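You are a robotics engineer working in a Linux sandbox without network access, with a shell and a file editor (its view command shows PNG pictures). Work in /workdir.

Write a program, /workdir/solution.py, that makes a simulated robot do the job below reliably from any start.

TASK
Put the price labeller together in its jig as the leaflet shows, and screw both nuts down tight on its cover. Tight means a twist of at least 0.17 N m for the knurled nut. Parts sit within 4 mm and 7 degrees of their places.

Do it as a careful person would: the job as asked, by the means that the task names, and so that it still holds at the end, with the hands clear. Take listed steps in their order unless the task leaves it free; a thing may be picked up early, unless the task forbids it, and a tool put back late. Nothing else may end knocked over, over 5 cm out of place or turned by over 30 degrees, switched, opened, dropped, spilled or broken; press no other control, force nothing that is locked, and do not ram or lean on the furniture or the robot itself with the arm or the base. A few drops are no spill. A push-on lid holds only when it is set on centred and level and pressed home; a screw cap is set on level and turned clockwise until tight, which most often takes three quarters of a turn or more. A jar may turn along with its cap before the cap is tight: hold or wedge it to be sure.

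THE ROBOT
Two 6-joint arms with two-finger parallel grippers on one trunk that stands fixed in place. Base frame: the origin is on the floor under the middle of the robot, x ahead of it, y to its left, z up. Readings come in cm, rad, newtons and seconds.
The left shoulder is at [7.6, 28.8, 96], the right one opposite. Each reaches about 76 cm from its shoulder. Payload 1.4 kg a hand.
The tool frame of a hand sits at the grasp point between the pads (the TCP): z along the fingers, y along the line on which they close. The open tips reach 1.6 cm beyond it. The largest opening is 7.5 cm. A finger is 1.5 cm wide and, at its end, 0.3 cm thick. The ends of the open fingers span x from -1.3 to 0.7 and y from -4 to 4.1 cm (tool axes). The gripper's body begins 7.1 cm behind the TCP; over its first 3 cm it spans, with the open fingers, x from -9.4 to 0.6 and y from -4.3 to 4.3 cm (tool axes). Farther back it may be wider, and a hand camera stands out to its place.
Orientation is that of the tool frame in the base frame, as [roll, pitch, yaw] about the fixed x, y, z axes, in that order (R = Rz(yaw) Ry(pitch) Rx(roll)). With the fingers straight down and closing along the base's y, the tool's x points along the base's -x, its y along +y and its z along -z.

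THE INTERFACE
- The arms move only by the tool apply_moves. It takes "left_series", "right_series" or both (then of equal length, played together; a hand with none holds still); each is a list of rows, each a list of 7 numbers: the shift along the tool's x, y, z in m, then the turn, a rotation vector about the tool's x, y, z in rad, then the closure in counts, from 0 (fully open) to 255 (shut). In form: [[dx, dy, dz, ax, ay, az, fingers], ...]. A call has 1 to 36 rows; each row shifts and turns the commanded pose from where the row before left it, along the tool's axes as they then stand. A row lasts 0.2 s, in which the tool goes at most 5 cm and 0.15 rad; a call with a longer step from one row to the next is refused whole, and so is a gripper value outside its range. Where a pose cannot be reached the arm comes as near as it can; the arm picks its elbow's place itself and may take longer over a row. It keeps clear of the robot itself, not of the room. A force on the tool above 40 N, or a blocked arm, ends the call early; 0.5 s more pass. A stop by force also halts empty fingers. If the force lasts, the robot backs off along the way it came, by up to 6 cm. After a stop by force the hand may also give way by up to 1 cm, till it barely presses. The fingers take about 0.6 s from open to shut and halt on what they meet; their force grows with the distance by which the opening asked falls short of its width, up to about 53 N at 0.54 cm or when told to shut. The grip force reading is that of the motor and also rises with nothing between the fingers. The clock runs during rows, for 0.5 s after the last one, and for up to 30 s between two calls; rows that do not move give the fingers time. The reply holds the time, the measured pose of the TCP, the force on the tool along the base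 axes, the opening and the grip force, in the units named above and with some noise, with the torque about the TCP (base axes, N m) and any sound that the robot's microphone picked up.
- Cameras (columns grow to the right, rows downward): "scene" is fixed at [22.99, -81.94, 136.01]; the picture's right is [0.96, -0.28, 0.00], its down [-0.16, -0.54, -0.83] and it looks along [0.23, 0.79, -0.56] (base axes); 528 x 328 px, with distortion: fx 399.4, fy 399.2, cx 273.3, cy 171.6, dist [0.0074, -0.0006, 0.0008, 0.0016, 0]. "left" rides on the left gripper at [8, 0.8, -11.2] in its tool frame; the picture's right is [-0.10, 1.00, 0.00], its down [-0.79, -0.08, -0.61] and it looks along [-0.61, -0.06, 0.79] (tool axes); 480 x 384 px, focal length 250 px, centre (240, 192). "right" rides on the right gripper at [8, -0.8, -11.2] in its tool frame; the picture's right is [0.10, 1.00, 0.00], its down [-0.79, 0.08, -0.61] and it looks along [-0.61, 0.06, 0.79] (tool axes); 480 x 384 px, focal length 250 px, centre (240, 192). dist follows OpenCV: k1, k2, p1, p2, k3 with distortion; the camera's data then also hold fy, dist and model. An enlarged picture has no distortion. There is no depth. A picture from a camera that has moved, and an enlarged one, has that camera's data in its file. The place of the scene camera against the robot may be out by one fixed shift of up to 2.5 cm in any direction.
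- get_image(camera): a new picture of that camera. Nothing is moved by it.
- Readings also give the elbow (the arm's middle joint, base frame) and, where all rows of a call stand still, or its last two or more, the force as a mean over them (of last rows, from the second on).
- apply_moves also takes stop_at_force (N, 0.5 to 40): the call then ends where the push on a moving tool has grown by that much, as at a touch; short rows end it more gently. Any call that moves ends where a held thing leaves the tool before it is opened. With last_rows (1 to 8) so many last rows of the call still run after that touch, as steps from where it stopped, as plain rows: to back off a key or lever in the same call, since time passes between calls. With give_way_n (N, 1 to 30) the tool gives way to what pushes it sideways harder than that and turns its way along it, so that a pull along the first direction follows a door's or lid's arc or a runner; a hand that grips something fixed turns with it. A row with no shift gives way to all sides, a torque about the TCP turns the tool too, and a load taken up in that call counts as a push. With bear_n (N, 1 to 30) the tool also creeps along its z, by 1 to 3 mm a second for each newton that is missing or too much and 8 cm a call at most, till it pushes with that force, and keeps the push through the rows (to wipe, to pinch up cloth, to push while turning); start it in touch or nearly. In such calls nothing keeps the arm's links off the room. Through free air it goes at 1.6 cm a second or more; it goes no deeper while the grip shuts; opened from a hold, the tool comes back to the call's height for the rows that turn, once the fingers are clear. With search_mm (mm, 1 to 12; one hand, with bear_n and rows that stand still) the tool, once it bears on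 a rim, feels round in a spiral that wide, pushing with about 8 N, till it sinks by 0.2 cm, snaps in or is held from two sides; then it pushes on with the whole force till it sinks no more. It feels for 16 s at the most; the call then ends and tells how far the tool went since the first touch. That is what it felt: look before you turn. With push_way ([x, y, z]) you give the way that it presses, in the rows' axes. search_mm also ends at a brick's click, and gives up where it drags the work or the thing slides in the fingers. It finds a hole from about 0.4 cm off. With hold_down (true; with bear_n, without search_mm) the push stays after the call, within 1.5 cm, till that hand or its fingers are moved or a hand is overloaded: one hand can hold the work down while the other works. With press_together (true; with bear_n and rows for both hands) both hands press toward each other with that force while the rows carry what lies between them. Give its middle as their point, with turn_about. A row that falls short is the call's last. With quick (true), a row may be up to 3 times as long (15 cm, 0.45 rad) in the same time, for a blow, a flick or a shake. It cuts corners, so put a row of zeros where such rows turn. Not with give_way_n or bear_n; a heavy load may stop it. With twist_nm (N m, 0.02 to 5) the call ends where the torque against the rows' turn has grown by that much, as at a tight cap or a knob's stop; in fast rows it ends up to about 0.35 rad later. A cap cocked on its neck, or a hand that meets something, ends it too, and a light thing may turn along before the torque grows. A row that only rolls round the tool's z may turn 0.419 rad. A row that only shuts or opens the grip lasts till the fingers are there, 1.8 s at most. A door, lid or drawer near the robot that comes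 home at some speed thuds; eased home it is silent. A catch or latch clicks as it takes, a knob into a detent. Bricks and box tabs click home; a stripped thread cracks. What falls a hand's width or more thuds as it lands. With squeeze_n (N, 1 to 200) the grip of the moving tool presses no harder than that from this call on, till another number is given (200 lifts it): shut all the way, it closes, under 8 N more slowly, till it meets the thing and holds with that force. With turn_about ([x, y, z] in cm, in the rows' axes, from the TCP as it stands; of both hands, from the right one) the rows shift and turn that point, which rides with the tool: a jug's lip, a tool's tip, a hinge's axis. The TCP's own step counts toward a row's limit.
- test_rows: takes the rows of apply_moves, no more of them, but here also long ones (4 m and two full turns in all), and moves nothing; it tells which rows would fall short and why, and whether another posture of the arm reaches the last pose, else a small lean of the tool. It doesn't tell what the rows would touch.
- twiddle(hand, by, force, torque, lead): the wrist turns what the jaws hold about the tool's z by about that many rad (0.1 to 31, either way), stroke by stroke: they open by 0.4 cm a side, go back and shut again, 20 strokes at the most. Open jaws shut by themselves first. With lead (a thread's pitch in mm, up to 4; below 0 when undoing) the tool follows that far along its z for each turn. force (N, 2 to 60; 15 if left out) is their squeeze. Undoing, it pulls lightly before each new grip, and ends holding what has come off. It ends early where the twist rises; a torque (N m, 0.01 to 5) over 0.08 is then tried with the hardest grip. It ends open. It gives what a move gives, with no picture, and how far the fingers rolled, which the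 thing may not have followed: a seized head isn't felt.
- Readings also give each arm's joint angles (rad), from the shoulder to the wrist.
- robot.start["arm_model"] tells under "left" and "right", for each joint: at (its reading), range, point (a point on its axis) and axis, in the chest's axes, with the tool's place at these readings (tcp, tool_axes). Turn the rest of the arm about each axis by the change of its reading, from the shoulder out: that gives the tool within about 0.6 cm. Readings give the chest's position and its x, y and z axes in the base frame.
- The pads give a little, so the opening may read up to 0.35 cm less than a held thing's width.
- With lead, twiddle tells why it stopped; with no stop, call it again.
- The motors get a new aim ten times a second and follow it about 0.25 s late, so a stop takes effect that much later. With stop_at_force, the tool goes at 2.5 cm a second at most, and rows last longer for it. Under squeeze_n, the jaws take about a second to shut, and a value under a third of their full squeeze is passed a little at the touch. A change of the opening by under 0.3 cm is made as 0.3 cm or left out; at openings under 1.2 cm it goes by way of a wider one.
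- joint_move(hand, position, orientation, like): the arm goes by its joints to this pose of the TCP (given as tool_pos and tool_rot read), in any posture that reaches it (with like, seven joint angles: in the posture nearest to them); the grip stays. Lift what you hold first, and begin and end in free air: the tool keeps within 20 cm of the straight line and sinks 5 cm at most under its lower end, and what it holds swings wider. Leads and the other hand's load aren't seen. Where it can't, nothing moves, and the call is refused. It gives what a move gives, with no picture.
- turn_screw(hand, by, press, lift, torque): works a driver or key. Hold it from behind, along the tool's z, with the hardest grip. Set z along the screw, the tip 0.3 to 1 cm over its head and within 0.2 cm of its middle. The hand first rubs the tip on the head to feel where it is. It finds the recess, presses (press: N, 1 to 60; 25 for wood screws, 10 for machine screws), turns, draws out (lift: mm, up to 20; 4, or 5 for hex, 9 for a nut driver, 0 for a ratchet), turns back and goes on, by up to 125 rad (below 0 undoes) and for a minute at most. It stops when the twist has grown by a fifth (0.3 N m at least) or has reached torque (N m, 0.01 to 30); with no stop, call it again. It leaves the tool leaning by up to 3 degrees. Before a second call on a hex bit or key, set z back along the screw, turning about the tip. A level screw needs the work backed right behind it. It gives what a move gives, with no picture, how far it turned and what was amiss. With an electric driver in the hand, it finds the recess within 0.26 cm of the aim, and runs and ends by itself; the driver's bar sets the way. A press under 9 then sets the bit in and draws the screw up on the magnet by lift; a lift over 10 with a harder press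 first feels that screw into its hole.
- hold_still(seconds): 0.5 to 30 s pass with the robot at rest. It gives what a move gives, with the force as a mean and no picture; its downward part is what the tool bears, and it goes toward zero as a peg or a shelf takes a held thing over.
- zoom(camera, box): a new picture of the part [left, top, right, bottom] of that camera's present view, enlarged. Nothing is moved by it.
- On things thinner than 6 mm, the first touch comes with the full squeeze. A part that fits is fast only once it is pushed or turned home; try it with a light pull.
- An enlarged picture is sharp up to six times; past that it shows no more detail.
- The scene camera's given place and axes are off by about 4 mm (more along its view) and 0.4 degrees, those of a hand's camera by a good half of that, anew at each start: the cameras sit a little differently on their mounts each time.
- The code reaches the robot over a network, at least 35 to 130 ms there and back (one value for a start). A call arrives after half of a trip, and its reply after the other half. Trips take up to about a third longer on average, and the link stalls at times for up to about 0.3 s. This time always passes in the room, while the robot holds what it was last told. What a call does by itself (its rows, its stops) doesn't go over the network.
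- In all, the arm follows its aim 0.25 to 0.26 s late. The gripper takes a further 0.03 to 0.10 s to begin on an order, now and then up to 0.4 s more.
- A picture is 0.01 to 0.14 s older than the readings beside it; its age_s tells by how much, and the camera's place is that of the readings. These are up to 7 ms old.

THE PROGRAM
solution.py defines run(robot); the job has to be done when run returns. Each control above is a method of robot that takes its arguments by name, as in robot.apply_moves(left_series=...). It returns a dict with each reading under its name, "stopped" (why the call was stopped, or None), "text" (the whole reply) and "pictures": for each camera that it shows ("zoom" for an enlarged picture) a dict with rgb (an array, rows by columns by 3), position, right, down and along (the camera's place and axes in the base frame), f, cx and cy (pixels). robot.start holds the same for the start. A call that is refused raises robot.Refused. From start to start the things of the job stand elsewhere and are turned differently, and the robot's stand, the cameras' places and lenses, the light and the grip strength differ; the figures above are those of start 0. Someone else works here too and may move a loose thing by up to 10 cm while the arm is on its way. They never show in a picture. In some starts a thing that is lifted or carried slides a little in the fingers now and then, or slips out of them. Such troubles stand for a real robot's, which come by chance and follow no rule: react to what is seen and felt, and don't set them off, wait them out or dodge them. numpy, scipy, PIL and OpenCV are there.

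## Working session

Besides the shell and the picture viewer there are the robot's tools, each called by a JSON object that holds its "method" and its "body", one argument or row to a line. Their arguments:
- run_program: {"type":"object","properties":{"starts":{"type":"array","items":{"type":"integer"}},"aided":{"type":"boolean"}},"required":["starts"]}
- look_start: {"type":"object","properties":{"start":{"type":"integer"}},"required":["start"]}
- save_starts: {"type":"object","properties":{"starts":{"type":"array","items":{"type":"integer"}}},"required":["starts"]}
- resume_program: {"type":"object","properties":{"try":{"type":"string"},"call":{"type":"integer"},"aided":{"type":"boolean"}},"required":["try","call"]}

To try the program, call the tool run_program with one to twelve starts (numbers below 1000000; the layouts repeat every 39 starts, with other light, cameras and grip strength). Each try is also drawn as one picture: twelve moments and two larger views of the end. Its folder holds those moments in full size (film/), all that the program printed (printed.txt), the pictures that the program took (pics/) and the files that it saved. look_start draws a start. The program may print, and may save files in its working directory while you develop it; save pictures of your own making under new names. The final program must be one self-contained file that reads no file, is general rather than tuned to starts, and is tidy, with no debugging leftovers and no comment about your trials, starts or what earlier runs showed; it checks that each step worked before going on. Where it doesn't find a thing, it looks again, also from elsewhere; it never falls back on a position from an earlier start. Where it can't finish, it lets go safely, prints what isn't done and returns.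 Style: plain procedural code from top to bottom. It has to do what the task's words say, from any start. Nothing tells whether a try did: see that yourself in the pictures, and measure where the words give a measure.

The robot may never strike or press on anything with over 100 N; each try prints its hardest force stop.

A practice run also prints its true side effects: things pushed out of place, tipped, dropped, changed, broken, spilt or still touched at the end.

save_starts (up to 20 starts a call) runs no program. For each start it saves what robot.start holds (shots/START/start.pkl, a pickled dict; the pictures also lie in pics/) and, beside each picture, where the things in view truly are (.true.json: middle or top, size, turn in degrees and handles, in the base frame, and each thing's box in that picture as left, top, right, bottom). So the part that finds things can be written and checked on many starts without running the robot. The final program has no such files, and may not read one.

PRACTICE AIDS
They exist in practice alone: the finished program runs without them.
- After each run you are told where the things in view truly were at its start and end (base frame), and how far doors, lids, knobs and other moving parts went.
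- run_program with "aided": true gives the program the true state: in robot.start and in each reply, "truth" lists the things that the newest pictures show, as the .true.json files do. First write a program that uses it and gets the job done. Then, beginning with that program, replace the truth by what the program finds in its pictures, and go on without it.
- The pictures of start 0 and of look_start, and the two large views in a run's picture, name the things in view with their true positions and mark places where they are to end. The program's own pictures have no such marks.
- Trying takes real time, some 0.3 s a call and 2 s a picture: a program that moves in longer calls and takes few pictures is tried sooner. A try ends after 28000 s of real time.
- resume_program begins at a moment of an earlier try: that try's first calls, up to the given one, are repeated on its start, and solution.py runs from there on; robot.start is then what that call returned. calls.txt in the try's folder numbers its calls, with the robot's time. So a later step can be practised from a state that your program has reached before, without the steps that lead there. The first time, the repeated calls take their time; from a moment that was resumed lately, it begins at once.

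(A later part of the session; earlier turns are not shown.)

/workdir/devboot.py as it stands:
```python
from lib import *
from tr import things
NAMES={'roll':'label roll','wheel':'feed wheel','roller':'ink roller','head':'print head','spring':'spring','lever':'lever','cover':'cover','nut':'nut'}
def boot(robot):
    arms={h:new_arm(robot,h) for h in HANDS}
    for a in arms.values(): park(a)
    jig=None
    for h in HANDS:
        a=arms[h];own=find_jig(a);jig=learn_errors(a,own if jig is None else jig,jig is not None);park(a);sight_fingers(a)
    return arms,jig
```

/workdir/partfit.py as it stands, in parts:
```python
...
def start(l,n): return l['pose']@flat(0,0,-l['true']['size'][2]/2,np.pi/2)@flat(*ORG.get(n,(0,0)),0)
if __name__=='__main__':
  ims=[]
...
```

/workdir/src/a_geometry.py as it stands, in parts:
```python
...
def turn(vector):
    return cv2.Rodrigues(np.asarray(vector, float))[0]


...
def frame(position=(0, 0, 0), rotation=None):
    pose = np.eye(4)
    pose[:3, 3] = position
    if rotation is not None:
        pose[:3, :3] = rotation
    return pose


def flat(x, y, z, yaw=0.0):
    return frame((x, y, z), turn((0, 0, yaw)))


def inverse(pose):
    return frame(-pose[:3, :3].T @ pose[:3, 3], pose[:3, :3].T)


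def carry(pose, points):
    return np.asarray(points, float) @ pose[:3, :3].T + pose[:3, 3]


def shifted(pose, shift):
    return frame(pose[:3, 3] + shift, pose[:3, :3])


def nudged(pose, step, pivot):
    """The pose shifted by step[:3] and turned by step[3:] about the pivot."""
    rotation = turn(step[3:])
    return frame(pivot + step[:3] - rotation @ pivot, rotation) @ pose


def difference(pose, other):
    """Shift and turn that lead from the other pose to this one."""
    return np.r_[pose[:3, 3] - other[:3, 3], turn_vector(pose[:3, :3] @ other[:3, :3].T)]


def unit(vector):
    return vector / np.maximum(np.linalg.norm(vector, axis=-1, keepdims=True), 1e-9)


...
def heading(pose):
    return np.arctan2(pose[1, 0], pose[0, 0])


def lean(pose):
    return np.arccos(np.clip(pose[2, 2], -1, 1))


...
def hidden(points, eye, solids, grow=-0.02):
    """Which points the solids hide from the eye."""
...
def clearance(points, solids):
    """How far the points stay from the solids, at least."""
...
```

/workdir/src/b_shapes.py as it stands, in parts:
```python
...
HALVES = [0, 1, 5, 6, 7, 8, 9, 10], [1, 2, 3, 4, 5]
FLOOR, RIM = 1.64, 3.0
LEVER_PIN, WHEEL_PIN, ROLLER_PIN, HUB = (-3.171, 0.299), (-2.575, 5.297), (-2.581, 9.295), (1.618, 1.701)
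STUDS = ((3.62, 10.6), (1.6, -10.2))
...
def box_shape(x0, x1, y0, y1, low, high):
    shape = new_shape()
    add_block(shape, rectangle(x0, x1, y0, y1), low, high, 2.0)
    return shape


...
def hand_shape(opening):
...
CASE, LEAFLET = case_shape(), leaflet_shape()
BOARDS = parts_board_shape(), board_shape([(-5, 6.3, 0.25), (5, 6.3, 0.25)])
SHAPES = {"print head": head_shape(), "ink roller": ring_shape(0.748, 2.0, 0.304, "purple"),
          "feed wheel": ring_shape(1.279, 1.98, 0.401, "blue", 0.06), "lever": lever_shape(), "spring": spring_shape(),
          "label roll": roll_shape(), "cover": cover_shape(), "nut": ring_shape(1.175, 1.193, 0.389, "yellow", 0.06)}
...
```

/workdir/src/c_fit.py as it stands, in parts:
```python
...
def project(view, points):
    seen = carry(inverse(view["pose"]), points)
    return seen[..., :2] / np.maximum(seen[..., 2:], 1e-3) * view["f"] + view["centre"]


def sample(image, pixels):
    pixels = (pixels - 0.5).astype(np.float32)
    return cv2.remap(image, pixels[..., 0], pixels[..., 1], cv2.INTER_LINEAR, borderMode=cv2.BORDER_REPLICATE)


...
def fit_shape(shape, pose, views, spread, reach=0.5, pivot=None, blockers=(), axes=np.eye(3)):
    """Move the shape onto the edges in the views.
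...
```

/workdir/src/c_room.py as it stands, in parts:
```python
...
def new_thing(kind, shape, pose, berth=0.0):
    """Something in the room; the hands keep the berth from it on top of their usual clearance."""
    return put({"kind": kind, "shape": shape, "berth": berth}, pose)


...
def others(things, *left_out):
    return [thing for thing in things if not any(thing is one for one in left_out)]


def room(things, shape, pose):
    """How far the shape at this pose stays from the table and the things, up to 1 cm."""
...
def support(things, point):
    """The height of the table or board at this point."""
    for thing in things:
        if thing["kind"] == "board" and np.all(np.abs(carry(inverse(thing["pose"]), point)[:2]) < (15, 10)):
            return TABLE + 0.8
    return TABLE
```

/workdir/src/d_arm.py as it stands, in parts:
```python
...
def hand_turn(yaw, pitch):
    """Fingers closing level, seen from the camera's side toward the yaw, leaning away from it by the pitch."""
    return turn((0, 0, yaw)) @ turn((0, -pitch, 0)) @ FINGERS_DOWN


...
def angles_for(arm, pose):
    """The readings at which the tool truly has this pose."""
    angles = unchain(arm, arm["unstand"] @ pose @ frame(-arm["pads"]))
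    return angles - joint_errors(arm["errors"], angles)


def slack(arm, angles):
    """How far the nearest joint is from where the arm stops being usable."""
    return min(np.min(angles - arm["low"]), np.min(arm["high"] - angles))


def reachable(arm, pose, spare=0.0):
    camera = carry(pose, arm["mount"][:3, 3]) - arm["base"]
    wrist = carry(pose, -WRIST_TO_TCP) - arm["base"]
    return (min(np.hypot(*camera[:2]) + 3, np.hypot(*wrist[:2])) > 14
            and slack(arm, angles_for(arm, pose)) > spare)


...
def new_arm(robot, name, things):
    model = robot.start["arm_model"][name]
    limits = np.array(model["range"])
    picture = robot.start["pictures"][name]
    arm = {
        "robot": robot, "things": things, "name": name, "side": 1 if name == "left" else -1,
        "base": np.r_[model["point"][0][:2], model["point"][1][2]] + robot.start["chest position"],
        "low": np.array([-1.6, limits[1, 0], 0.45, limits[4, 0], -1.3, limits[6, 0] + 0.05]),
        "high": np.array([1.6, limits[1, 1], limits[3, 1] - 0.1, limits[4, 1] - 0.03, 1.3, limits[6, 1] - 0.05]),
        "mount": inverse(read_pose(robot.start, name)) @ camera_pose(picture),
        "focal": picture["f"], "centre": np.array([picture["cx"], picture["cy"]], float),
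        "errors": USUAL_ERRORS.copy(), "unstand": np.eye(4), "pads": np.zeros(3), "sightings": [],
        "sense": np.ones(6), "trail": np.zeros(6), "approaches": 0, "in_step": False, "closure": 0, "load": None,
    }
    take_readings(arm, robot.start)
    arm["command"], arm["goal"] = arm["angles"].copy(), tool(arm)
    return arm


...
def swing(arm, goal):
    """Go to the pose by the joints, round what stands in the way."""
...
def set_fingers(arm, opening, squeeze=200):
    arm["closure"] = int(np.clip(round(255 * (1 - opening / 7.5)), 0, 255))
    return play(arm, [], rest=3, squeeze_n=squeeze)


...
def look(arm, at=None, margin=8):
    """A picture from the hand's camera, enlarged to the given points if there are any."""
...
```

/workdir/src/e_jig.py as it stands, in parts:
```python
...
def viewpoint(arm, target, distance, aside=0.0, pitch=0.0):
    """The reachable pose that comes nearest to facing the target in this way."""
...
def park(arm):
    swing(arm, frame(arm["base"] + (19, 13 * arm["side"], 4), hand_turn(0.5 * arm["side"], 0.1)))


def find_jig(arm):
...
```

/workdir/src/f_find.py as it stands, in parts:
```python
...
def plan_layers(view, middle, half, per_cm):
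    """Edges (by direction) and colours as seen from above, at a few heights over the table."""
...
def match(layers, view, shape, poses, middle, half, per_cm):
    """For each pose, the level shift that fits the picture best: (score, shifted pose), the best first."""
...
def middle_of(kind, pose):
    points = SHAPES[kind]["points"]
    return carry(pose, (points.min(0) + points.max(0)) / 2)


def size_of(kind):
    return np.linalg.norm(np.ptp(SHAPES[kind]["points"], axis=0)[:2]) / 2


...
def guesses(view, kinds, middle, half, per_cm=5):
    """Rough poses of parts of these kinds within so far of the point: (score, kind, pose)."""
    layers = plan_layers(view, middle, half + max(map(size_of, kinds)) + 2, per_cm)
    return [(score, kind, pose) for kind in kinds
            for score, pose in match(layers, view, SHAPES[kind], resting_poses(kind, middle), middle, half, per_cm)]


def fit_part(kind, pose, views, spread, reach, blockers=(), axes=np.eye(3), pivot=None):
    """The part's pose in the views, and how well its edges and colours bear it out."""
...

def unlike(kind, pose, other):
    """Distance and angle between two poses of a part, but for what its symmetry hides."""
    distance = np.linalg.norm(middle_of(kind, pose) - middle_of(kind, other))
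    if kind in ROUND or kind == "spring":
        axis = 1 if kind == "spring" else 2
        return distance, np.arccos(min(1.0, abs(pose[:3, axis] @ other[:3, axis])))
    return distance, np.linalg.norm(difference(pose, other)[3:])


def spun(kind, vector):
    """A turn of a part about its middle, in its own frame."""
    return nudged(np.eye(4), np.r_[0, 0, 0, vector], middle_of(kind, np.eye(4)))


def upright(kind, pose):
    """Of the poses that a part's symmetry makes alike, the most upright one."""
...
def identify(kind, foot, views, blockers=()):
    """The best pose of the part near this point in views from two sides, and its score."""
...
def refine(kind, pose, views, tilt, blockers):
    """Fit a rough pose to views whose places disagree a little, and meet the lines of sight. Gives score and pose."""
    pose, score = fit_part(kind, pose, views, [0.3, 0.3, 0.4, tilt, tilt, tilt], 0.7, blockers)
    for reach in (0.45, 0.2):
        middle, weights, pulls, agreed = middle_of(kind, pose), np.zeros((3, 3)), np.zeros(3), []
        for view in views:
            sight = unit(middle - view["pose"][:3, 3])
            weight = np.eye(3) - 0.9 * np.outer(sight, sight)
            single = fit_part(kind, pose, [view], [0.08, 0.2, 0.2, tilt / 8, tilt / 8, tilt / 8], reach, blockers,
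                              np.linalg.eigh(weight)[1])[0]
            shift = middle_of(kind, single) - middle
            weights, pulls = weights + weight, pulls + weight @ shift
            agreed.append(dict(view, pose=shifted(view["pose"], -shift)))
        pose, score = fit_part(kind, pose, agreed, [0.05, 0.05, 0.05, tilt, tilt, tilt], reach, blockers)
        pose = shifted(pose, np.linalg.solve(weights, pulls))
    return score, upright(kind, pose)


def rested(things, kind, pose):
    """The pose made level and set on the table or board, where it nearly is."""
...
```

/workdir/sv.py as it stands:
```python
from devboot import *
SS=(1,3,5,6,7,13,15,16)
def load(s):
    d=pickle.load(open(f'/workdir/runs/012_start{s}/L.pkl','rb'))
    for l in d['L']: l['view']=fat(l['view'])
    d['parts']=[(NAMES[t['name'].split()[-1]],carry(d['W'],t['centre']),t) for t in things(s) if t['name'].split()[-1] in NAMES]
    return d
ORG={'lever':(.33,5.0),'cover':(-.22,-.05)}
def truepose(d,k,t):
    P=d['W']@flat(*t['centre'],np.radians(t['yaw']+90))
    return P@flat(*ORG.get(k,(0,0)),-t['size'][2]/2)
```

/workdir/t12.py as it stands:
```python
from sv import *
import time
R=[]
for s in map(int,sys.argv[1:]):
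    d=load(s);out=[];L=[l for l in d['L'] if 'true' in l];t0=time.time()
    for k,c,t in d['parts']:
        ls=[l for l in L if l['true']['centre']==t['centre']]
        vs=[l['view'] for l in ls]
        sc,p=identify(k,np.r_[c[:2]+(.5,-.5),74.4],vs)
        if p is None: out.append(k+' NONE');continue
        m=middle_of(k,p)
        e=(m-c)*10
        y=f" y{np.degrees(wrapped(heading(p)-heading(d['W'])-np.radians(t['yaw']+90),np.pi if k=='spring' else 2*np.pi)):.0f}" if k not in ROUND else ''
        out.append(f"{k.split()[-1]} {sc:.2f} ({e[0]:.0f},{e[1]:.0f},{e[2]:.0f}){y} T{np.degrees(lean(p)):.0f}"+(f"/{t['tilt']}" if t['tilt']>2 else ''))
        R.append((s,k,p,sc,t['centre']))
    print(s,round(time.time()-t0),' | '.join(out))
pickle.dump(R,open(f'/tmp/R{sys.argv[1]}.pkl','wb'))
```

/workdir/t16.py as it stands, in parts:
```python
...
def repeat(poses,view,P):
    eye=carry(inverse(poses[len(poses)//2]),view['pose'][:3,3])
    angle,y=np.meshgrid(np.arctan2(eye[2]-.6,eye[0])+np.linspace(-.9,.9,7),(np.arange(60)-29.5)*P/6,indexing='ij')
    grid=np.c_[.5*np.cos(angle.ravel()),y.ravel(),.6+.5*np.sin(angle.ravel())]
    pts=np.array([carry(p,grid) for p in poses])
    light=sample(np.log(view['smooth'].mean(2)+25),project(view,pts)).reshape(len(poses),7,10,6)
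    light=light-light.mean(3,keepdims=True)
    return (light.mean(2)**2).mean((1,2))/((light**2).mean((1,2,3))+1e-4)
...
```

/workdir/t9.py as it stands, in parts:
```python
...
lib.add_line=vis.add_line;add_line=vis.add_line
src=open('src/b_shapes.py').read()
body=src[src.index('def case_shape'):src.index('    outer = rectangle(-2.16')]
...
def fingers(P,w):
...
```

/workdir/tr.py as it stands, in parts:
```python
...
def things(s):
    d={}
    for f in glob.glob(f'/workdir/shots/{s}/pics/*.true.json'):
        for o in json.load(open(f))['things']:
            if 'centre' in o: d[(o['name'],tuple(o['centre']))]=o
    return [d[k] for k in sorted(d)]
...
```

```bash
cd /workdir; python - <<'EOF'
s=open('src/f_find.py').read()
s=s.replace('''        pose, score = fit_part(kind, pose, agreed, [0.05, 0.05, 0.05, tilt, tilt, tilt], reach, blockers)
        pose = shifted(pose, np.linalg.solve(weights, pulls))
    return score, upright(kind, pose)
''','''        pose = fit_part(kind, pose, agreed, [0.05, 0.05, 0.05, tilt, tilt, tilt], reach, blockers)[0]
        pose = shifted(pose, np.linalg.solve(weights, pulls))
    if kind == "spring":
        turns = [pose[:3, :3] @ (up, 0, aside) for up in np.arange(-0.45, 0.46, 0.03) for aside in np.arange(-0.24, 0.25, 0.03)]
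        pose, regular = along_coils(pose, views, turns)
        return min(1.0, 1.5 * regular) * min(1.0, 1.6 * score), upright(kind, pose)
    score = np.mean([fit_part(kind, pose, [view], np.repeat([0.2, tilt / 4], 3), 0.4, blockers)[1] for view in views])
    pose = upright(kind, pose)
    return score * (1 - 0.04 * lean(pose)), pose
''')
s=s.replace('''def unlike(kind''','''def coil_profiles(view, poses, count):
    """Changes of brightness along the spring's near side, for each pose: by line, turn and place in the turn."""
    eye = carry(inverse(poses[len(poses) // 2]), view["pose"][:3, 3])
    angle, y = np.meshgrid(np.arctan2(eye[2] - 0.6, eye[0]) + np.linspace(-0.9, 0.9, 7),
                           (np.arange(6 * count) - 3 * count + 0.5) * COIL_PITCH / 6, indexing="ij")
    grid = np.c_[0.5 * np.cos(angle.ravel()), y.ravel(), 0.6 + 0.5 * np.sin(angle.ravel())]
    light = sample(np.log(view["smooth"].mean(2) + 25), project(view, np.array([carry(pose, grid) for pose in poses])))
    light = light.reshape(len(poses), 7, -1)
    return (light - ndimage.uniform_filter1d(light, 6, axis=2)).reshape(len(poses), 7, count, 6)


def along_coils(pose, views, turns):
    """The spring turned so that its coils repeat best and centred on them, and how regular they then are."""
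    poses = [nudged(pose, np.r_[0, 0, 0, vector], middle_of("spring", pose)) for vector in turns]
    regular = np.mean([np.mean(profiles.mean(2) ** 2, (1, 2)) / (np.mean(profiles ** 2, (1, 2, 3)) + 1e-4)
                       for profiles in (coil_profiles(view, poses, 11) for view in views)], axis=0)
    pose, shifts = poses[regular.argmax()], []
    for view in views:
        profiles = coil_profiles(view, [pose], 17)[0]
        usual = profiles[:, 3:-3].mean(1, keepdims=True)
        alike = np.clip(profiles * usual, -usual ** 2, usual ** 2) - 0.4 * usual ** 2
        sums = np.convolve(alike.sum(0).ravel(), np.ones(6 * 13), "valid")
        shifts.append((sums.argmax() - len(sums) // 2) * COIL_PITCH / 6)
    return pose @ flat(0, np.mean(shifts), 0), regular.max()


def unlike(kind''')
s+='''

# ---------------------------------------------------------------- looking over the table

WINDOWS = ((6, 0), (3, 19), (20, 22), (20, 38), (3, 38), (-15, 38), (-15, 19), (-15, 0))


def around(point, half):
    return point + np.array([(x, y, z) for x in (-half, half) for y in (-half, half) for z in (-1, 1)])


def take_turn(scene, arm):
    """Get the other arm out of this one's way."""
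    for other in scene["arms"]:
        if other is not arm and not other["parked"]:
            park(other)
    arm["parked"] = False
    return arm


def arm_near(scene, point):
    """The arm on the point's side of the jig, with its fingers shut so that they hide little."""
    arm = take_turn(scene, scene["arms"][int(point[1] < 0.5 * scene["jig"][1, 3])])
    if arm["closure"] < 255:
        set_fingers(arm, 0)
    return arm


def look_from(arm, target, distance, aside, pitch, half=None):
    """A picture of the surroundings of the target, or None if the arm finds no place for it."""
    pose = viewpoint(arm, target, distance, aside, pitch)
    if pose is None or swing(arm, pose):
        return None
    return look(arm, None if half is None else around(target, half))


def find_furniture(scene):
    """Add the leaflet's stand and the two boards to the things."""
    jig = scene["jig"]
    for aside in (0, 0.4, -0.4):
        view = look_from(arm_near(scene, carry(jig, (14, -20, 0))), carry(jig, (14, 0, 1)), 42, aside, -0.15)
        fits = [fit_shape(LEAFLET, jig @ flat(18, y, 0, yaw), [view], [1.5, 2, 0.1, 0.003, 0.003, 0.07], 3)
                for y in (-4, 0, 4) for yaw in (-0.17, 0, 0.17) if view is not None]
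        pose, score, _ = max(fits, key=lambda fit: fit[1], default=(None, 0, 0))
        if score > 0.75:
            put(scene["leaflet"], pose)
            break
    for shape, side in zip(BOARDS[::-1], (-1, 1)):
        middle = carry(jig, (-3, 30 * side, 0))
        for aside in (0, 0.4, -0.4):
            view = look_from(arm_near(scene, middle), middle, 42, aside, -0.15, 22)
            if view is not None:
                poses = [flat(*middle, yaw) for yaw in np.radians(np.arange(-16, 17, 2))]
                pose = match(plan_layers(view, middle, 28, 2), view, shape, poses, middle, 9, 2)[0][1]
                pose, score, _ = fit_shape(shape, pose, [view], [0.5, 0.5, 0.1, 0.004, 0.004, 0.03], 0.8)
                if score > 0.5:
                    scene["things"].append(new_thing("board", shape, flat(*pose[:2, 3], TABLE, heading(pose))))
                    break


def windows(scene):
    """Middles of patches that cover the table around the jig."""
    middles = [carry(scene["jig"], (x, y * side - 0.1 * side, 0.4)) for side in (1, -1) for x, y in WINDOWS]
    return [np.r_[max(middle[0], 30), middle[1:]] for middle in middles]


def scan(scene, middle, kinds, aside=0.0):
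    """Note what looks like a part of these kinds in the patch around this point."""
    arm = arm_near(scene, middle)
    pose = viewpoint(arm, middle, 33, aside, -0.15)
    if pose is None or swing(arm, pose):
        return
    screens = [solid for thing in scene["things"] if thing["berth"] for solid in thing["solids"]]
    for large in (False, True):
        wanted = [kind for kind in kinds if (size_of(kind) > 5) == large]
        if wanted:
            view = look(arm, around(middle, 22 if large else 11))
            scene["guesses"] += [
                guess for guess in guesses(view, wanted, middle, 12, 4 if large else 5)
                if guess[0] > 0.5 and not hidden(middle_of(*guess[1:])[None], view["pose"][:3, 3], screens, 0.3)[0]]


def taken(scene, part, pose):
    """Whether another part or the jig explains what was seen at this pose."""
    middle = middle_of(part["kind"], pose)
    on_jig = np.all(np.abs(carry(inverse(scene["jig"]), middle)[:2]) < (7.2, 14.2))
    solids = [solid for other in others(scene["parts"], part) if other["found"] for solid in other["solids"]]
    return (on_jig and not part["handled"]) or clearance(middle[None], solids) < 0.3


def blockers_of(scene, part):
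    """What may hide some of this part."""
    near = [other for other in others(scene["parts"], part) if other["found"]] + [scene["case"]]
    return [solid for thing in near for solid in thing["solids"]]


def examine(scene, part, pose):
    """Look closely from two sides for the part near this pose. Tells whether it is there, and notes how it lies."""
    kind = part["kind"]
    middle, size = middle_of(kind, pose), size_of(kind)
    arm = arm_near(scene, middle)
    views = [look_from(arm, middle, 21 if size < 8 else 32, aside, pitch, size + 1.5)
             for aside, pitch in ((0.7, 0), (-0.7, 0.35))]
    views = [view for view in views if view is not None]
    foot = np.r_[middle[:2], max(carry(pose, part["shape"]["points"])[:, 2].min(), support(scene["things"], middle))]
    score, pose = identify(kind, foot, views, blockers_of(scene, part)) if views else (0, None)
    if score < 0.6 or taken(scene, part, pose):
        return False
    note(scene, part, rested(scene["things"], kind, pose))
    return True


def note(scene, part, pose):
    """Enter where the part is, or that this is not known."""
    scene["things"][:] = others(scene["things"], part) + ([] if pose is None else [put(part, pose)])
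    part["found"] = pose is not None


def confirm(scene, part, least):
    """Examine the guesses for this part that score at least so much, the best first, until one is borne out."""
    kind = part["kind"]
    for _ in range(4):
        likely = [guess for guess in scene["guesses"]
                  if guess[1] == kind and guess[0] > least and not taken(scene, part, guess[2])]
        if not likely:
            break
        pose = max(likely, key=lambda guess: guess[0])[2]
        scene["guesses"] = [guess for guess in scene["guesses"] if guess[1] != kind or unlike(kind, pose, guess[2])[0] > 2]
        if examine(scene, part, pose):
            return True
    return False


def search(scene, part, near):
    """Find a part that is not where it was, beginning around this point."""
    note(scene, part, None)
    scene["guesses"] = []
    near = np.r_[near[:2], TABLE + 0.4]
    for aside in (0.0, 0.6, -0.6):
        for middle in [near] + sorted(windows(scene), key=lambda middle: np.linalg.norm(middle - near)):
            scan(scene, middle, [part["kind"]], aside)
            if confirm(scene, part, 0.75):
                return True
        if confirm(scene, part, 0.5):
            return True
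    return False


def survey(scene):
    """Find the parts, those with telling colours first."""
    for middle in windows(scene):
        scan(scene, middle, list(SHAPES))
    for part in sorted(scene["parts"], key=lambda part: part["kind"] in ("print head", "lever", "spring")):
        confirm(scene, part, 0.5)
'''
open('src/f_find.py','w').write(s)
s=open('src/b_shapes.py').read()
s=s.replace('FLOOR, RIM = 1.64, 3.0\n','FLOOR, RIM, COIL_PITCH = 1.64, 3.0, 0.293\n')
open('src/b_shapes.py','w').write(s)
s=open('src/e_jig.py').read()
s=s.replace('''hand_turn(0.5 * arm["side"], 0.1)))
''','''hand_turn(0.5 * arm["side"], 0.1)))
    arm["parked"] = True
''')
open('src/e_jig.py','w').write(s)
s=open('src/d_arm.py').read()
s=s.replace('''"in_step": False, "closure": 0, "load": None,
''','''"in_step": False, "parked": False,
        "closure": 0, "load": None, "held": None,
''')
open('src/d_arm.py','w').write(s)
EOF
export OMP_NUM_THREADS=1 OPENBLAS_NUM_THREADS=1; python t12.py 1 3 5 6 > /tmp/o1 & python t12.py 7 13 15 16 > /tmp/o2; wait; cat /tmp/o1 /tmp/o2 | sed 's/wheel.*head/head/'
```

```text
1 8 head 0.91 (-0,-0,-1) y0 T0 | spring 1.00 (-1,-1,-1) y-0 T1 | lever 0.84 (-0,1,2) y-0 T1
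3 8 head 0.74 (0,1,2) y-0 T2 | spring 1.00 (2,2,-2) y0 T1 | lever 0.95 (1,3,-0) y0 T1
5 8 head 0.82 (1,1,1) y-0 T1 | spring 0.78 (2,-1,-3) y-1 T19/19 | lever 0.74 (1,5,4) y90 T90/90
6 8 head 0.93 (-2,1,2) y0 T0 | spring 1.00 (-0,3,-1) y1 T1/159 | lever 0.91 (-1,1,0) y0 T6/7
7 8 head 0.90 (2,-0,0) y0 T0 | spring 1.00 (1,-0,1) y-4 T1 | lever 0.92 (2,2,1) y-1 T7/7
13 8 head 0.96 (3,1,-1) y-1 T1 | spring 1.00 (1,-1,1) y-1 T14/13 | lever 0.82 (1,2,0) y-0 T2
15 8 head 0.91 (-0,1,2) y0 T1 | spring 1.00 (1,-0,-0) y-1 T3/86 | lever 0.91 (0,1,0) y0 T1
16 8 head 0.92 (0,3,-0) y-0 T0 | spring 1.00 (3,4,-0) y0 T0 | lever 0.84 (-2,4,1) y-0 T0
```

```bash
cd /workdir; cat > src/g_plan.py <<'EOF'

# ---------------------------------------------------------------- choosing how to take a part and where to bring it

# The block that the fingers take (its pose in the part and its half sizes), heights for the fingertips over its
# underside, the squeeze in N, and how high over its seat the part first meets what guides it.
HANDLING = {kind: dict(zip(("block", "half", "tips", "squeeze", "entry"), values)) for kind, values in {
    "print head": (flat(0, 0, 0.8), (1.77, 1.175, 0.77), (0.8, 0.4), 20, 0.64),
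    "ink roller": (flat(0, 0, 1.0), (0.75, 0.75, 1.0), (0.6, 0.9, 1.2), 12, 2.16),
    "feed wheel": (flat(0, 0, 1.0), (1.28, 1.28, 1.0), (0.6, 0.9, 1.2), 20, 2.16),
    "lever": (flat(-0.33, -4.98, 0.98, -0.094), (0.55, 6.0, 0.97), (0.5, 0.95), 30, 2.16),
    "spring": (flat(0, 0, 0.6), (0.6, 2.0, 0.6), (0.2,), 15, 0.78),
    "label roll": (flat(0, 0, 1.09), (2.8, 2.8, 1.09), (0.7, 1.1, 1.5), 15, 1.98),
    "cover": (flat(1.62, 1.69, 1.87), (2.5, 2.5, 0.63), (0.22,), 45, 2.2),
    "nut": (flat(0, 0, 0.6), (1.18, 1.18, 0.6), (0.28,), 20, 0.96)}.items()}
CARRY_HEIGHT = TABLE + 6.6


def tip_pose(pitch, tip):
    """The tool's pose with its fingers astride the origin and ending so high over it."""
    rotation = hand_turn(0, pitch)
    near, far = rotation @ (0.7, 0, 1.6), rotation @ (-0.45, 0, 1.6)
    return frame((-near[0] - np.clip(0.57 - 0.65 * pitch, 0, 0.9), 0, tip - min(near[2], far[2])), rotation)


def grasps(kind, pose):
    """Ways to hold the part from above as it lies: the tool's pose in the part's frame, the width held, a cost."""
    block, half = HANDLING[kind]["block"], HANDLING[kind]["half"]
    axes, found = np.eye(3), []
    for k, up in [(k, sign * axes[k]) for k in range(3) for sign in (1, -1)]:
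        if (pose @ block)[2, :3] @ up < 0.6 or half[k] > 3:
            continue
        standing = up[2] > 0
        closing = [sign * axes[j] for j in range(3) for sign in (1, -1) if j != k and half[j] < 3]
        if kind in ROUND or kind == "cover":
            closing = [axes[1]] if standing else [axes[1], -axes[1]]
        for across in closing:
            hold = block @ frame(-half[k] * up, np.c_[np.cross(across, up), across, up])
            for rank, tip in enumerate(HANDLING[kind]["tips"] if standing else (half[k] - 0.45, half[k] - 0.28)):
                found += [{"pose": hold @ tip_pose(pitch, tip), "width": 2 * abs(across @ half), "standing": standing,
                           "cost": 0.12 * rank} for pitch in np.radians(np.arange(-28, 60, 7))]
    return found


@functools.lru_cache(maxsize=None)
def symmetries(kind):
    """Moves of a part in its own frame that leave it as it was."""
    if kind in ROUND:
        return [flat(0, 0, 0, yaw) for yaw in np.radians(np.arange(0, 360, 10))]
    if kind == "spring":
        return [spun(kind, (0, roll, 0)) @ flat(0, 0, 0, yaw) for roll in (0, 0.2, -0.2, 0.4, -0.4) for yaw in (0, np.pi)]
    return [np.eye(4)]


def on_boss(grasp):
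    """The cover's round boss can be held from any side."""
    boss = HANDLING["cover"]["block"]
    return [dict(grasp, pose=boss @ flat(0, 0, 0, yaw) @ inverse(boss) @ grasp["pose"])
            for yaw in np.radians(np.arange(0, 360, 10))]


def strain(arm, pose):
    """How awkward a pose is for the arm, with the way up from it; infinite where it is out of reach."""
    if pose[2, 2] > -0.25 or not reachable(arm, pose, 0.06):
        return np.inf
    if not reachable(arm, shifted(pose, max(2.5, CARRY_HEIGHT + 2.5 - pose[2, 3]) * UP), 0.03):
        return np.inf
    angles = angles_for(arm, pose)
    return (0.7 * abs(np.arcsin(pose[2, 0]) + 0.12) + abs(pose[2, 1]) + 0.1 * abs(angles[5]) + 0.2 * abs(angles[4])
            + 1.2 * max(0.0, 1.05 - angles[2]) + 2 * max(0.0, 0.2 - slack(arm, angles)))


def way_in(pose):
    """The steepest direction in which a part slides between the fingers."""
    return unit(UP - pose[2, 1] * pose[:3, 1])


def crowding(things, pose, opening):
    """How tight it is for the hand at and over this pose; infinite where it would touch something."""
    hand = hand_shape(round(opening, 1))
    gap = room(things, hand, pose)
    for rise in (1.2, 3.5, 7.0):
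        if gap > 0.09:
            gap = min(gap, room(things, hand, shifted(pose, rise * way_in(pose))))
    return 2.5 * max(0.0, 0.45 - gap) if gap > 0.09 else np.inf


def best_hold(arm, things, poses, grasp, margins, limit=np.inf):
    """Of the part's poses, the one at which this grasp costs least: (cost, pose, opening of the fingers)."""
    best = (limit, None, None)
    costs = [strain(arm, pose @ grasp["pose"]) for pose in poses]
    for k in np.argsort(costs):
        for rank, margin in enumerate(margins):
            if costs[k] + 0.5 * rank < best[0]:
                cost = costs[k] + 0.5 * rank + crowding(things, poses[k] @ grasp["pose"], grasp["width"] + margin)
                if cost < best[0]:
                    best = (cost, poses[k], grasp["width"] + margin)
    return best if best[1] is not None else (np.inf, None, None)


def alike_poses(kind, pose):
    return [pose @ symmetry for symmetry in symmetries(kind)] if pose[2, 2] > 0.6 else [pose]


def holds_at(scene, part, pose, picking):
    """Every way for either arm to hold the part at this pose, the cheapest first."""
    kind = part["kind"]
    things = scene["things"] if picking else others(scene["things"], part)
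    choices = grasps(kind, pose)
    if kind == "cover":
        choices = [turned for grasp in choices for turned in on_boss(grasp)]
    found = []
    for arm in scene["arms"]:
        for number, grasp in enumerate(choices):
            cost, at, opening = best_hold(arm, things, alike_poses(kind, pose), grasp, (1.2, 0.7) if picking else (0.6,))
            if at is not None:
                found.append({"arm": arm, "grasp": grasp, "key": (arm["name"], number, len(choices)), "pose": at,
                              "opening": opening, "cost": cost + grasp["cost"]})
    return sorted(found, key=lambda hold: hold["cost"])


def set_down_turns(kind, pose):
    """Orientations in which to put a part down so that it comes to lie better: (cost, as held, as it settles)."""
    if lean(pose) < 0.9:
        return [(0.0, np.eye(3), np.eye(3))]
    axes = [unit(np.cross(pose[:3, 2], UP))]
    if lean(pose) > 2.2:
        axes = [sign * pose[:3, k] for k in (0, 1) for sign in (1, -1)]
    turns = []
    for axis in axes:
        whole = lean(pose) if lean(pose) < 2.2 else lean(pose) - np.pi / 2
        turns += [(2 * short, turn(axis * (whole - short)) @ pose[:3, :3], turn(axis * whole) @ pose[:3, :3])
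                  for short in (0.0, 0.15, 0.28, 0.4)]
    return turns


def laid(things, kind, spot, rotation, gap):
    """The pose in which a part turned this way hangs so far over the spot."""
    pose = frame(rotation=rotation)
    lowest = carry(pose, SHAPES[kind]["points"])[:, 2].min()
    return shifted(pose, np.r_[spot[:2] - middle_of(kind, pose)[:2], support(things, spot) + gap - lowest])


def free_spots(scene, part, arms, count):
    """Places with room for the part that suit these arms, some way apart."""
    things, size = others(scene["things"], part), min(size_of(part["kind"]), 4.0)
    spots = [carry(scene["jig"], (x, y, 0)) for x in np.arange(-20, 14, 2.0) for y in np.arange(-38, 39, 2.0)]
    spots.sort(key=lambda spot: sum(abs(np.linalg.norm((spot - arm["base"])[:2]) - 38) for arm in arms)
               + 0.1 * np.linalg.norm(spot - part["pose"][:3, 3]))
    pad, chosen = box_shape(-size - 1, size + 1, -size - 1, size + 1, 0, 0.6), []
    for spot in spots:
        level = {support(things, corner) for corner in around(spot, size + 1)}
        if (len(level) == 1 and spot[0] > 25 and all(np.linalg.norm(spot - other) > 5 for other in chosen)
                and room(things, pad, flat(*spot[:2], level.pop() + 0.3)) > 0.2):
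            chosen.append(spot)
            if len(chosen) == count:
                break
    return chosen


def varied(holds, count):
    """The cheapest holds, with no two of them nearly the same."""
    chosen = []
    for hold in holds:
        if len(chosen) < count and all(
                np.linalg.norm(difference(hold["grasp"]["pose"], other["grasp"]["pose"])[3:]) > 0.2 for other in chosen):
            chosen.append(hold)
    return chosen


def plan_halfway(scene, part, picks, places):
    """The best way to put the part down where it can be taken better."""
    kind, things = part["kind"], others(scene["things"], part)
    best = {"cost": np.inf}
    lying = lean(part["pose"]) > 0.9
    for first in scene["arms"]:
        takes = varied([hold for hold in picks if hold["arm"] is first], 24 if lying else 6)
        for second in scene["arms"]:
            gives = varied([hold for hold in places if hold["arm"] is second], 5)
            for spot in free_spots(scene, part, (first, second), 5) if takes and (gives or not places) else []:
                for yaw in np.radians([0] if kind in ROUND and not lying else np.arange(0, 360, 20)):
                    for extra, held, settled in set_down_turns(kind, part["pose"]):
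                        spin = turn(yaw * UP)
                        down, rest = laid(things, kind, spot, spin @ held, 0.1), laid(things, kind, spot, spin @ settled, 0)
                        best = cheaper_halfway(best, part, things, (down, rest, extra), takes, gives)
    return best


def cheaper_halfway(best, part, things, stop, takes, gives):
    """The plan by way of this stop if it beats the best one so far, else that one."""
    kind, (down, rest, extra) = part["kind"], stop
    least = gives[0]["cost"] if gives else 0.0
    if takes[0]["cost"] + extra + least >= best["cost"] or room(things, part["shape"], shifted(rest, 0.7 * UP)) < 0.6:
        return best
    downs = alike_poses(kind, down) if lean(part["pose"]) < 0.9 else [shifted(down, k * UP) for k in (0, 0.5, 1)]
    first = (best["cost"] - extra - least, None, None)
    for take in takes:
        cost, at, _ = best_hold(take["arm"], things, downs, take["grasp"], (0.8,), first[0] - take["cost"])
        first = (cost + take["cost"], take, at) if at is not None else first
    if first[1] is None:
        return best
    second = 4.0
    for give in gives if lean(rest) < 0.9 else []:
        second = min(second, give["cost"] + best_hold(give["arm"], things, alike_poses(kind, upright(kind, rest)),
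                                                      give["grasp"], (1.2,), second - give["cost"])[0])
    cost = first[0] + extra + second
    return dict(first[1], cost=cost, goal=first[2], seats=False) if cost < best["cost"] else best


def plan(scene, part):
    """The best way to bring the part to its seat, or nearer to that. None if it cannot be taken."""
    picks = holds_at(scene, part, part["pose"], True)
    places = holds_at(scene, part, scene["jig"] @ part["seat"], False)
    best = {"cost": np.inf}
    for pick in picks:
        for place in places:
            same = pick["arm"] is place["arm"] and np.allclose(pick["grasp"]["pose"], place["grasp"]["pose"])
            if same and pick["cost"] + place["cost"] < best["cost"]:
                best = dict(pick, cost=pick["cost"] + place["cost"], goal=place["pose"], seats=True)
    if best["cost"] > 3.0 + 0.8 * part["stops"]:
        halfway = plan_halfway(scene, part, picks, places)
        best = halfway if halfway["cost"] + 0.3 + part["stops"] < best["cost"] else best
    return best if best["cost"] < np.inf else None
EOF
sed -i 's/"key": (arm\["name"\], number, len(choices)), "pose": at,/"pose": at,/; s/for number, grasp in enumerate(choices):/for grasp in choices:/' src/g_plan.py
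cat > src/y_scene.py <<'EOF'

# ---------------------------------------------------------------- the job

SEATS = (("print head", flat(*POCKET, FLOOR - 0.02)), ("ink roller", flat(*ROLLER_PIN, FLOOR)),
         ("feed wheel", flat(*WHEEL_PIN, FLOOR)), ("lever", flat(*LEVER_PIN, FLOOR)), ("spring", flat(*CRADLE, 2.6)),
         ("label roll", flat(*HUB, FLOOR)), ("cover", flat(0, 0, RIM)), ("nut", flat(*STUDS[0], RIM + 1.245)),
         ("nut", flat(*STUDS[1], RIM + 1.245)))


def new_scene(robot):
    things = [new_thing("shelf", box_shape(0, 17, -46, 46, 83, 89.3), np.eye(4), 0.3)]
    parts = [{"kind": kind, "shape": SHAPES[kind], "berth": 0.0, "seat": seat, "found": False, "handled": False,
              "stops": 0} for kind, seat in SEATS]
    return {"things": things, "arms": [new_arm(robot, name, things) for name in HANDS], "parts": parts, "guesses": []}


def furnish(scene, jig):
    """Enter the case, and keep the hands off the leaflet behind it and the goods on both sides of the table."""
    scene.update(jig=jig, case=new_thing("case", CASE, jig), leaflet=new_thing("leaflet", LEAFLET, jig @ flat(15, 0, 0), 0.6))
    scene["things"][1:] = [scene["case"], scene["leaflet"], new_thing("goods", box_shape(8, 40, 50, 80, 0, 21), jig, 0.5),
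                           new_thing("goods", box_shape(6, 40, -80, -45, 0, 9), jig, 0.5)]
EOF
cat > t17.py <<'EOF'
from sv import *
import time
A0=pickle.load(open('/workdir/runs/012_start1/L.pkl','rb'))['arms']
class Rb: pass
def mk(s):
    r=Rb();r.start=pickle.load(open(f'/workdir/shots/{s}/start.pkl','rb'));sc=new_scene(r);T=things(s)
    j=[t for t in T if t['name'].endswith(' jig')]
    jig=flat(*(j[0]['centre'][:2] if j else (51,1)),74);furnish(sc,jig);put(sc['leaflet'],jig@flat(17,0,0))
    for t in T:
        if 'board' in t['name']: sc['things'].append(new_thing('board',BOARDS[int(t['centre'][1]<0)],flat(*t['centre'][:2],74,np.radians(t['yaw']+90))))
    ps=[(NAMES[t['name'].split()[-1]],t) for t in T if t['name'].split()[-1] in NAMES]
    for k,t in ps:
        p=[p for p in sc['parts'] if p['kind']==k and not p['found']][0]
        P=flat(*t['centre'],np.radians(t['yaw']+90*(k!='print head' or 1)))@flat(*ORG.get(k,(0,0)),-t['size'][2]/2)
        if k=='lever' and t['tilt']>80: P=P@spun(k,(0,np.pi/2,0))
        note(sc,p,rested(sc['things'],k,P))
    return sc
def desc(pl):
    a=pl['arm'];T1=pl['pose']@pl['grasp']['pose'];T2=pl['goal']@pl['grasp']['pose']
    return f"{a['name'][0]}{pl['cost']:.1f}p{np.degrees(-np.arcsin(T1[2,0])):.0f}"+('' if pl['seats'] else '>')
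if __name__=='__main__':
  for s in map(int,sys.argv[1:]):
    sc=mk(s);o=[];t0=time.time()
    for p in sc['parts']:
        if not p['found']: o.append('-');continue
        w=p['kind'].split()[-1]+' '
        for i in range(4):
            pl=plan(sc,p)
            if pl is None: w+='NONE';break
            w+=desc(pl)
            if pl['seats']: break
            p['stops']+=1
            g=pl['goal'];note(sc,p,laid(sc['things'],p['kind'],middle_of(p['kind'],g),turn((0,0,heading(g))),0))
        note(sc,p,sc['jig']@p['seat']);o.append(w)
    print(s,round(time.time()-t0),' | '.join(o),flush=True)
EOF
export OMP_NUM_THREADS=1 OPENBLAS_NUM_THREADS=1; timeout 500 python t17.py 0 1 2 3 4 > /tmp/o1 2>&1 & timeout 500 python t17.py 5 6 7 8 9 > /tmp/o2 2>&1; wait; cat /tmp/o1 /tmp/o2
```

```text
0 4 head l1.7p42 | roller l0.6p28 | wheel r0.5p21 | lever r0.4p7 | spring r1.9p21 | roll l1.3p49 | cover r1.6p28 | nut l1.7p35 | nut r1.7p42
1 6 head l1.4p7>l1.1p14 | roller l1.7p49 | wheel l0.2p7 | lever l1.1p28 | spring l1.6p27 | roll l0.9p21 | cover r1.6p28 | nut r1.9p49 | nut r1.3p28
2 6 head l1.7p7>r1.6p35 | roller l0.8p35 | wheel l1.5p49 | lever l0.6p7>r0.3p7 | spring r2.0p21 | roll l1.2p42 | cover r1.3p28 | nut l1.8p42 | nut r1.4p28
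3 6 head l1.4p21 | roller l0.2p14 | wheel l1.0p42 | lever l1.6p35 | spring r2.2p49 | roll r0.6p28 | cover r1.2p21 | nut r2.2p35 | nut r1.0p14
4 9 head l2.4p-7 | roller l0.0p7 | wheel l0.1p7 | lever l0.2p7 | spring l1.6p14 | roll l0.2p7 | cover r0.9p7 | nut l0.9p7 | nut r0.8p7
5 5 head l2.0p42 | roller r0.5p28 | wheel r0.8p35 | lever l3.0p-2>r0.2p7 | spring NONE | roll l1.2p42 | cover r1.6p28 | nut l1.8p42 | nut r1.7p42
6 9 head l0.9p7 | roller r0.3p7 | wheel r0.1p7 | lever l0.9p21 | spring l1.8p35 | roll l0.5p21 | cover r0.9p7 | nut r1.1p14 | nut r0.8p7
7 4 head l2.5p35 | roller l0.3p14 | wheel l0.4p21 | lever l1.5p42 | spring r2.0p28 | roll l1.2p35 | cover r2.1p42 | nut l1.4p28 | nut r1.5p35
8 8 head l1.2p21 | roller l0.1p7 | wheel l0.3p14 | lever r0.1p7 | spring l2.3p42 | roll l0.7p28 | cover r0.9p7 | nut l1.2p21 | nut r0.9p7
9 6 head l2.1p-0>l1.6p35 | roller l0.4p21 | wheel l0.6p28 | lever l1.8p49 | spring r1.6p19 | roll l1.0p35 | cover r1.7p35 | nut l1.6p35 | nut r1.2p21
```

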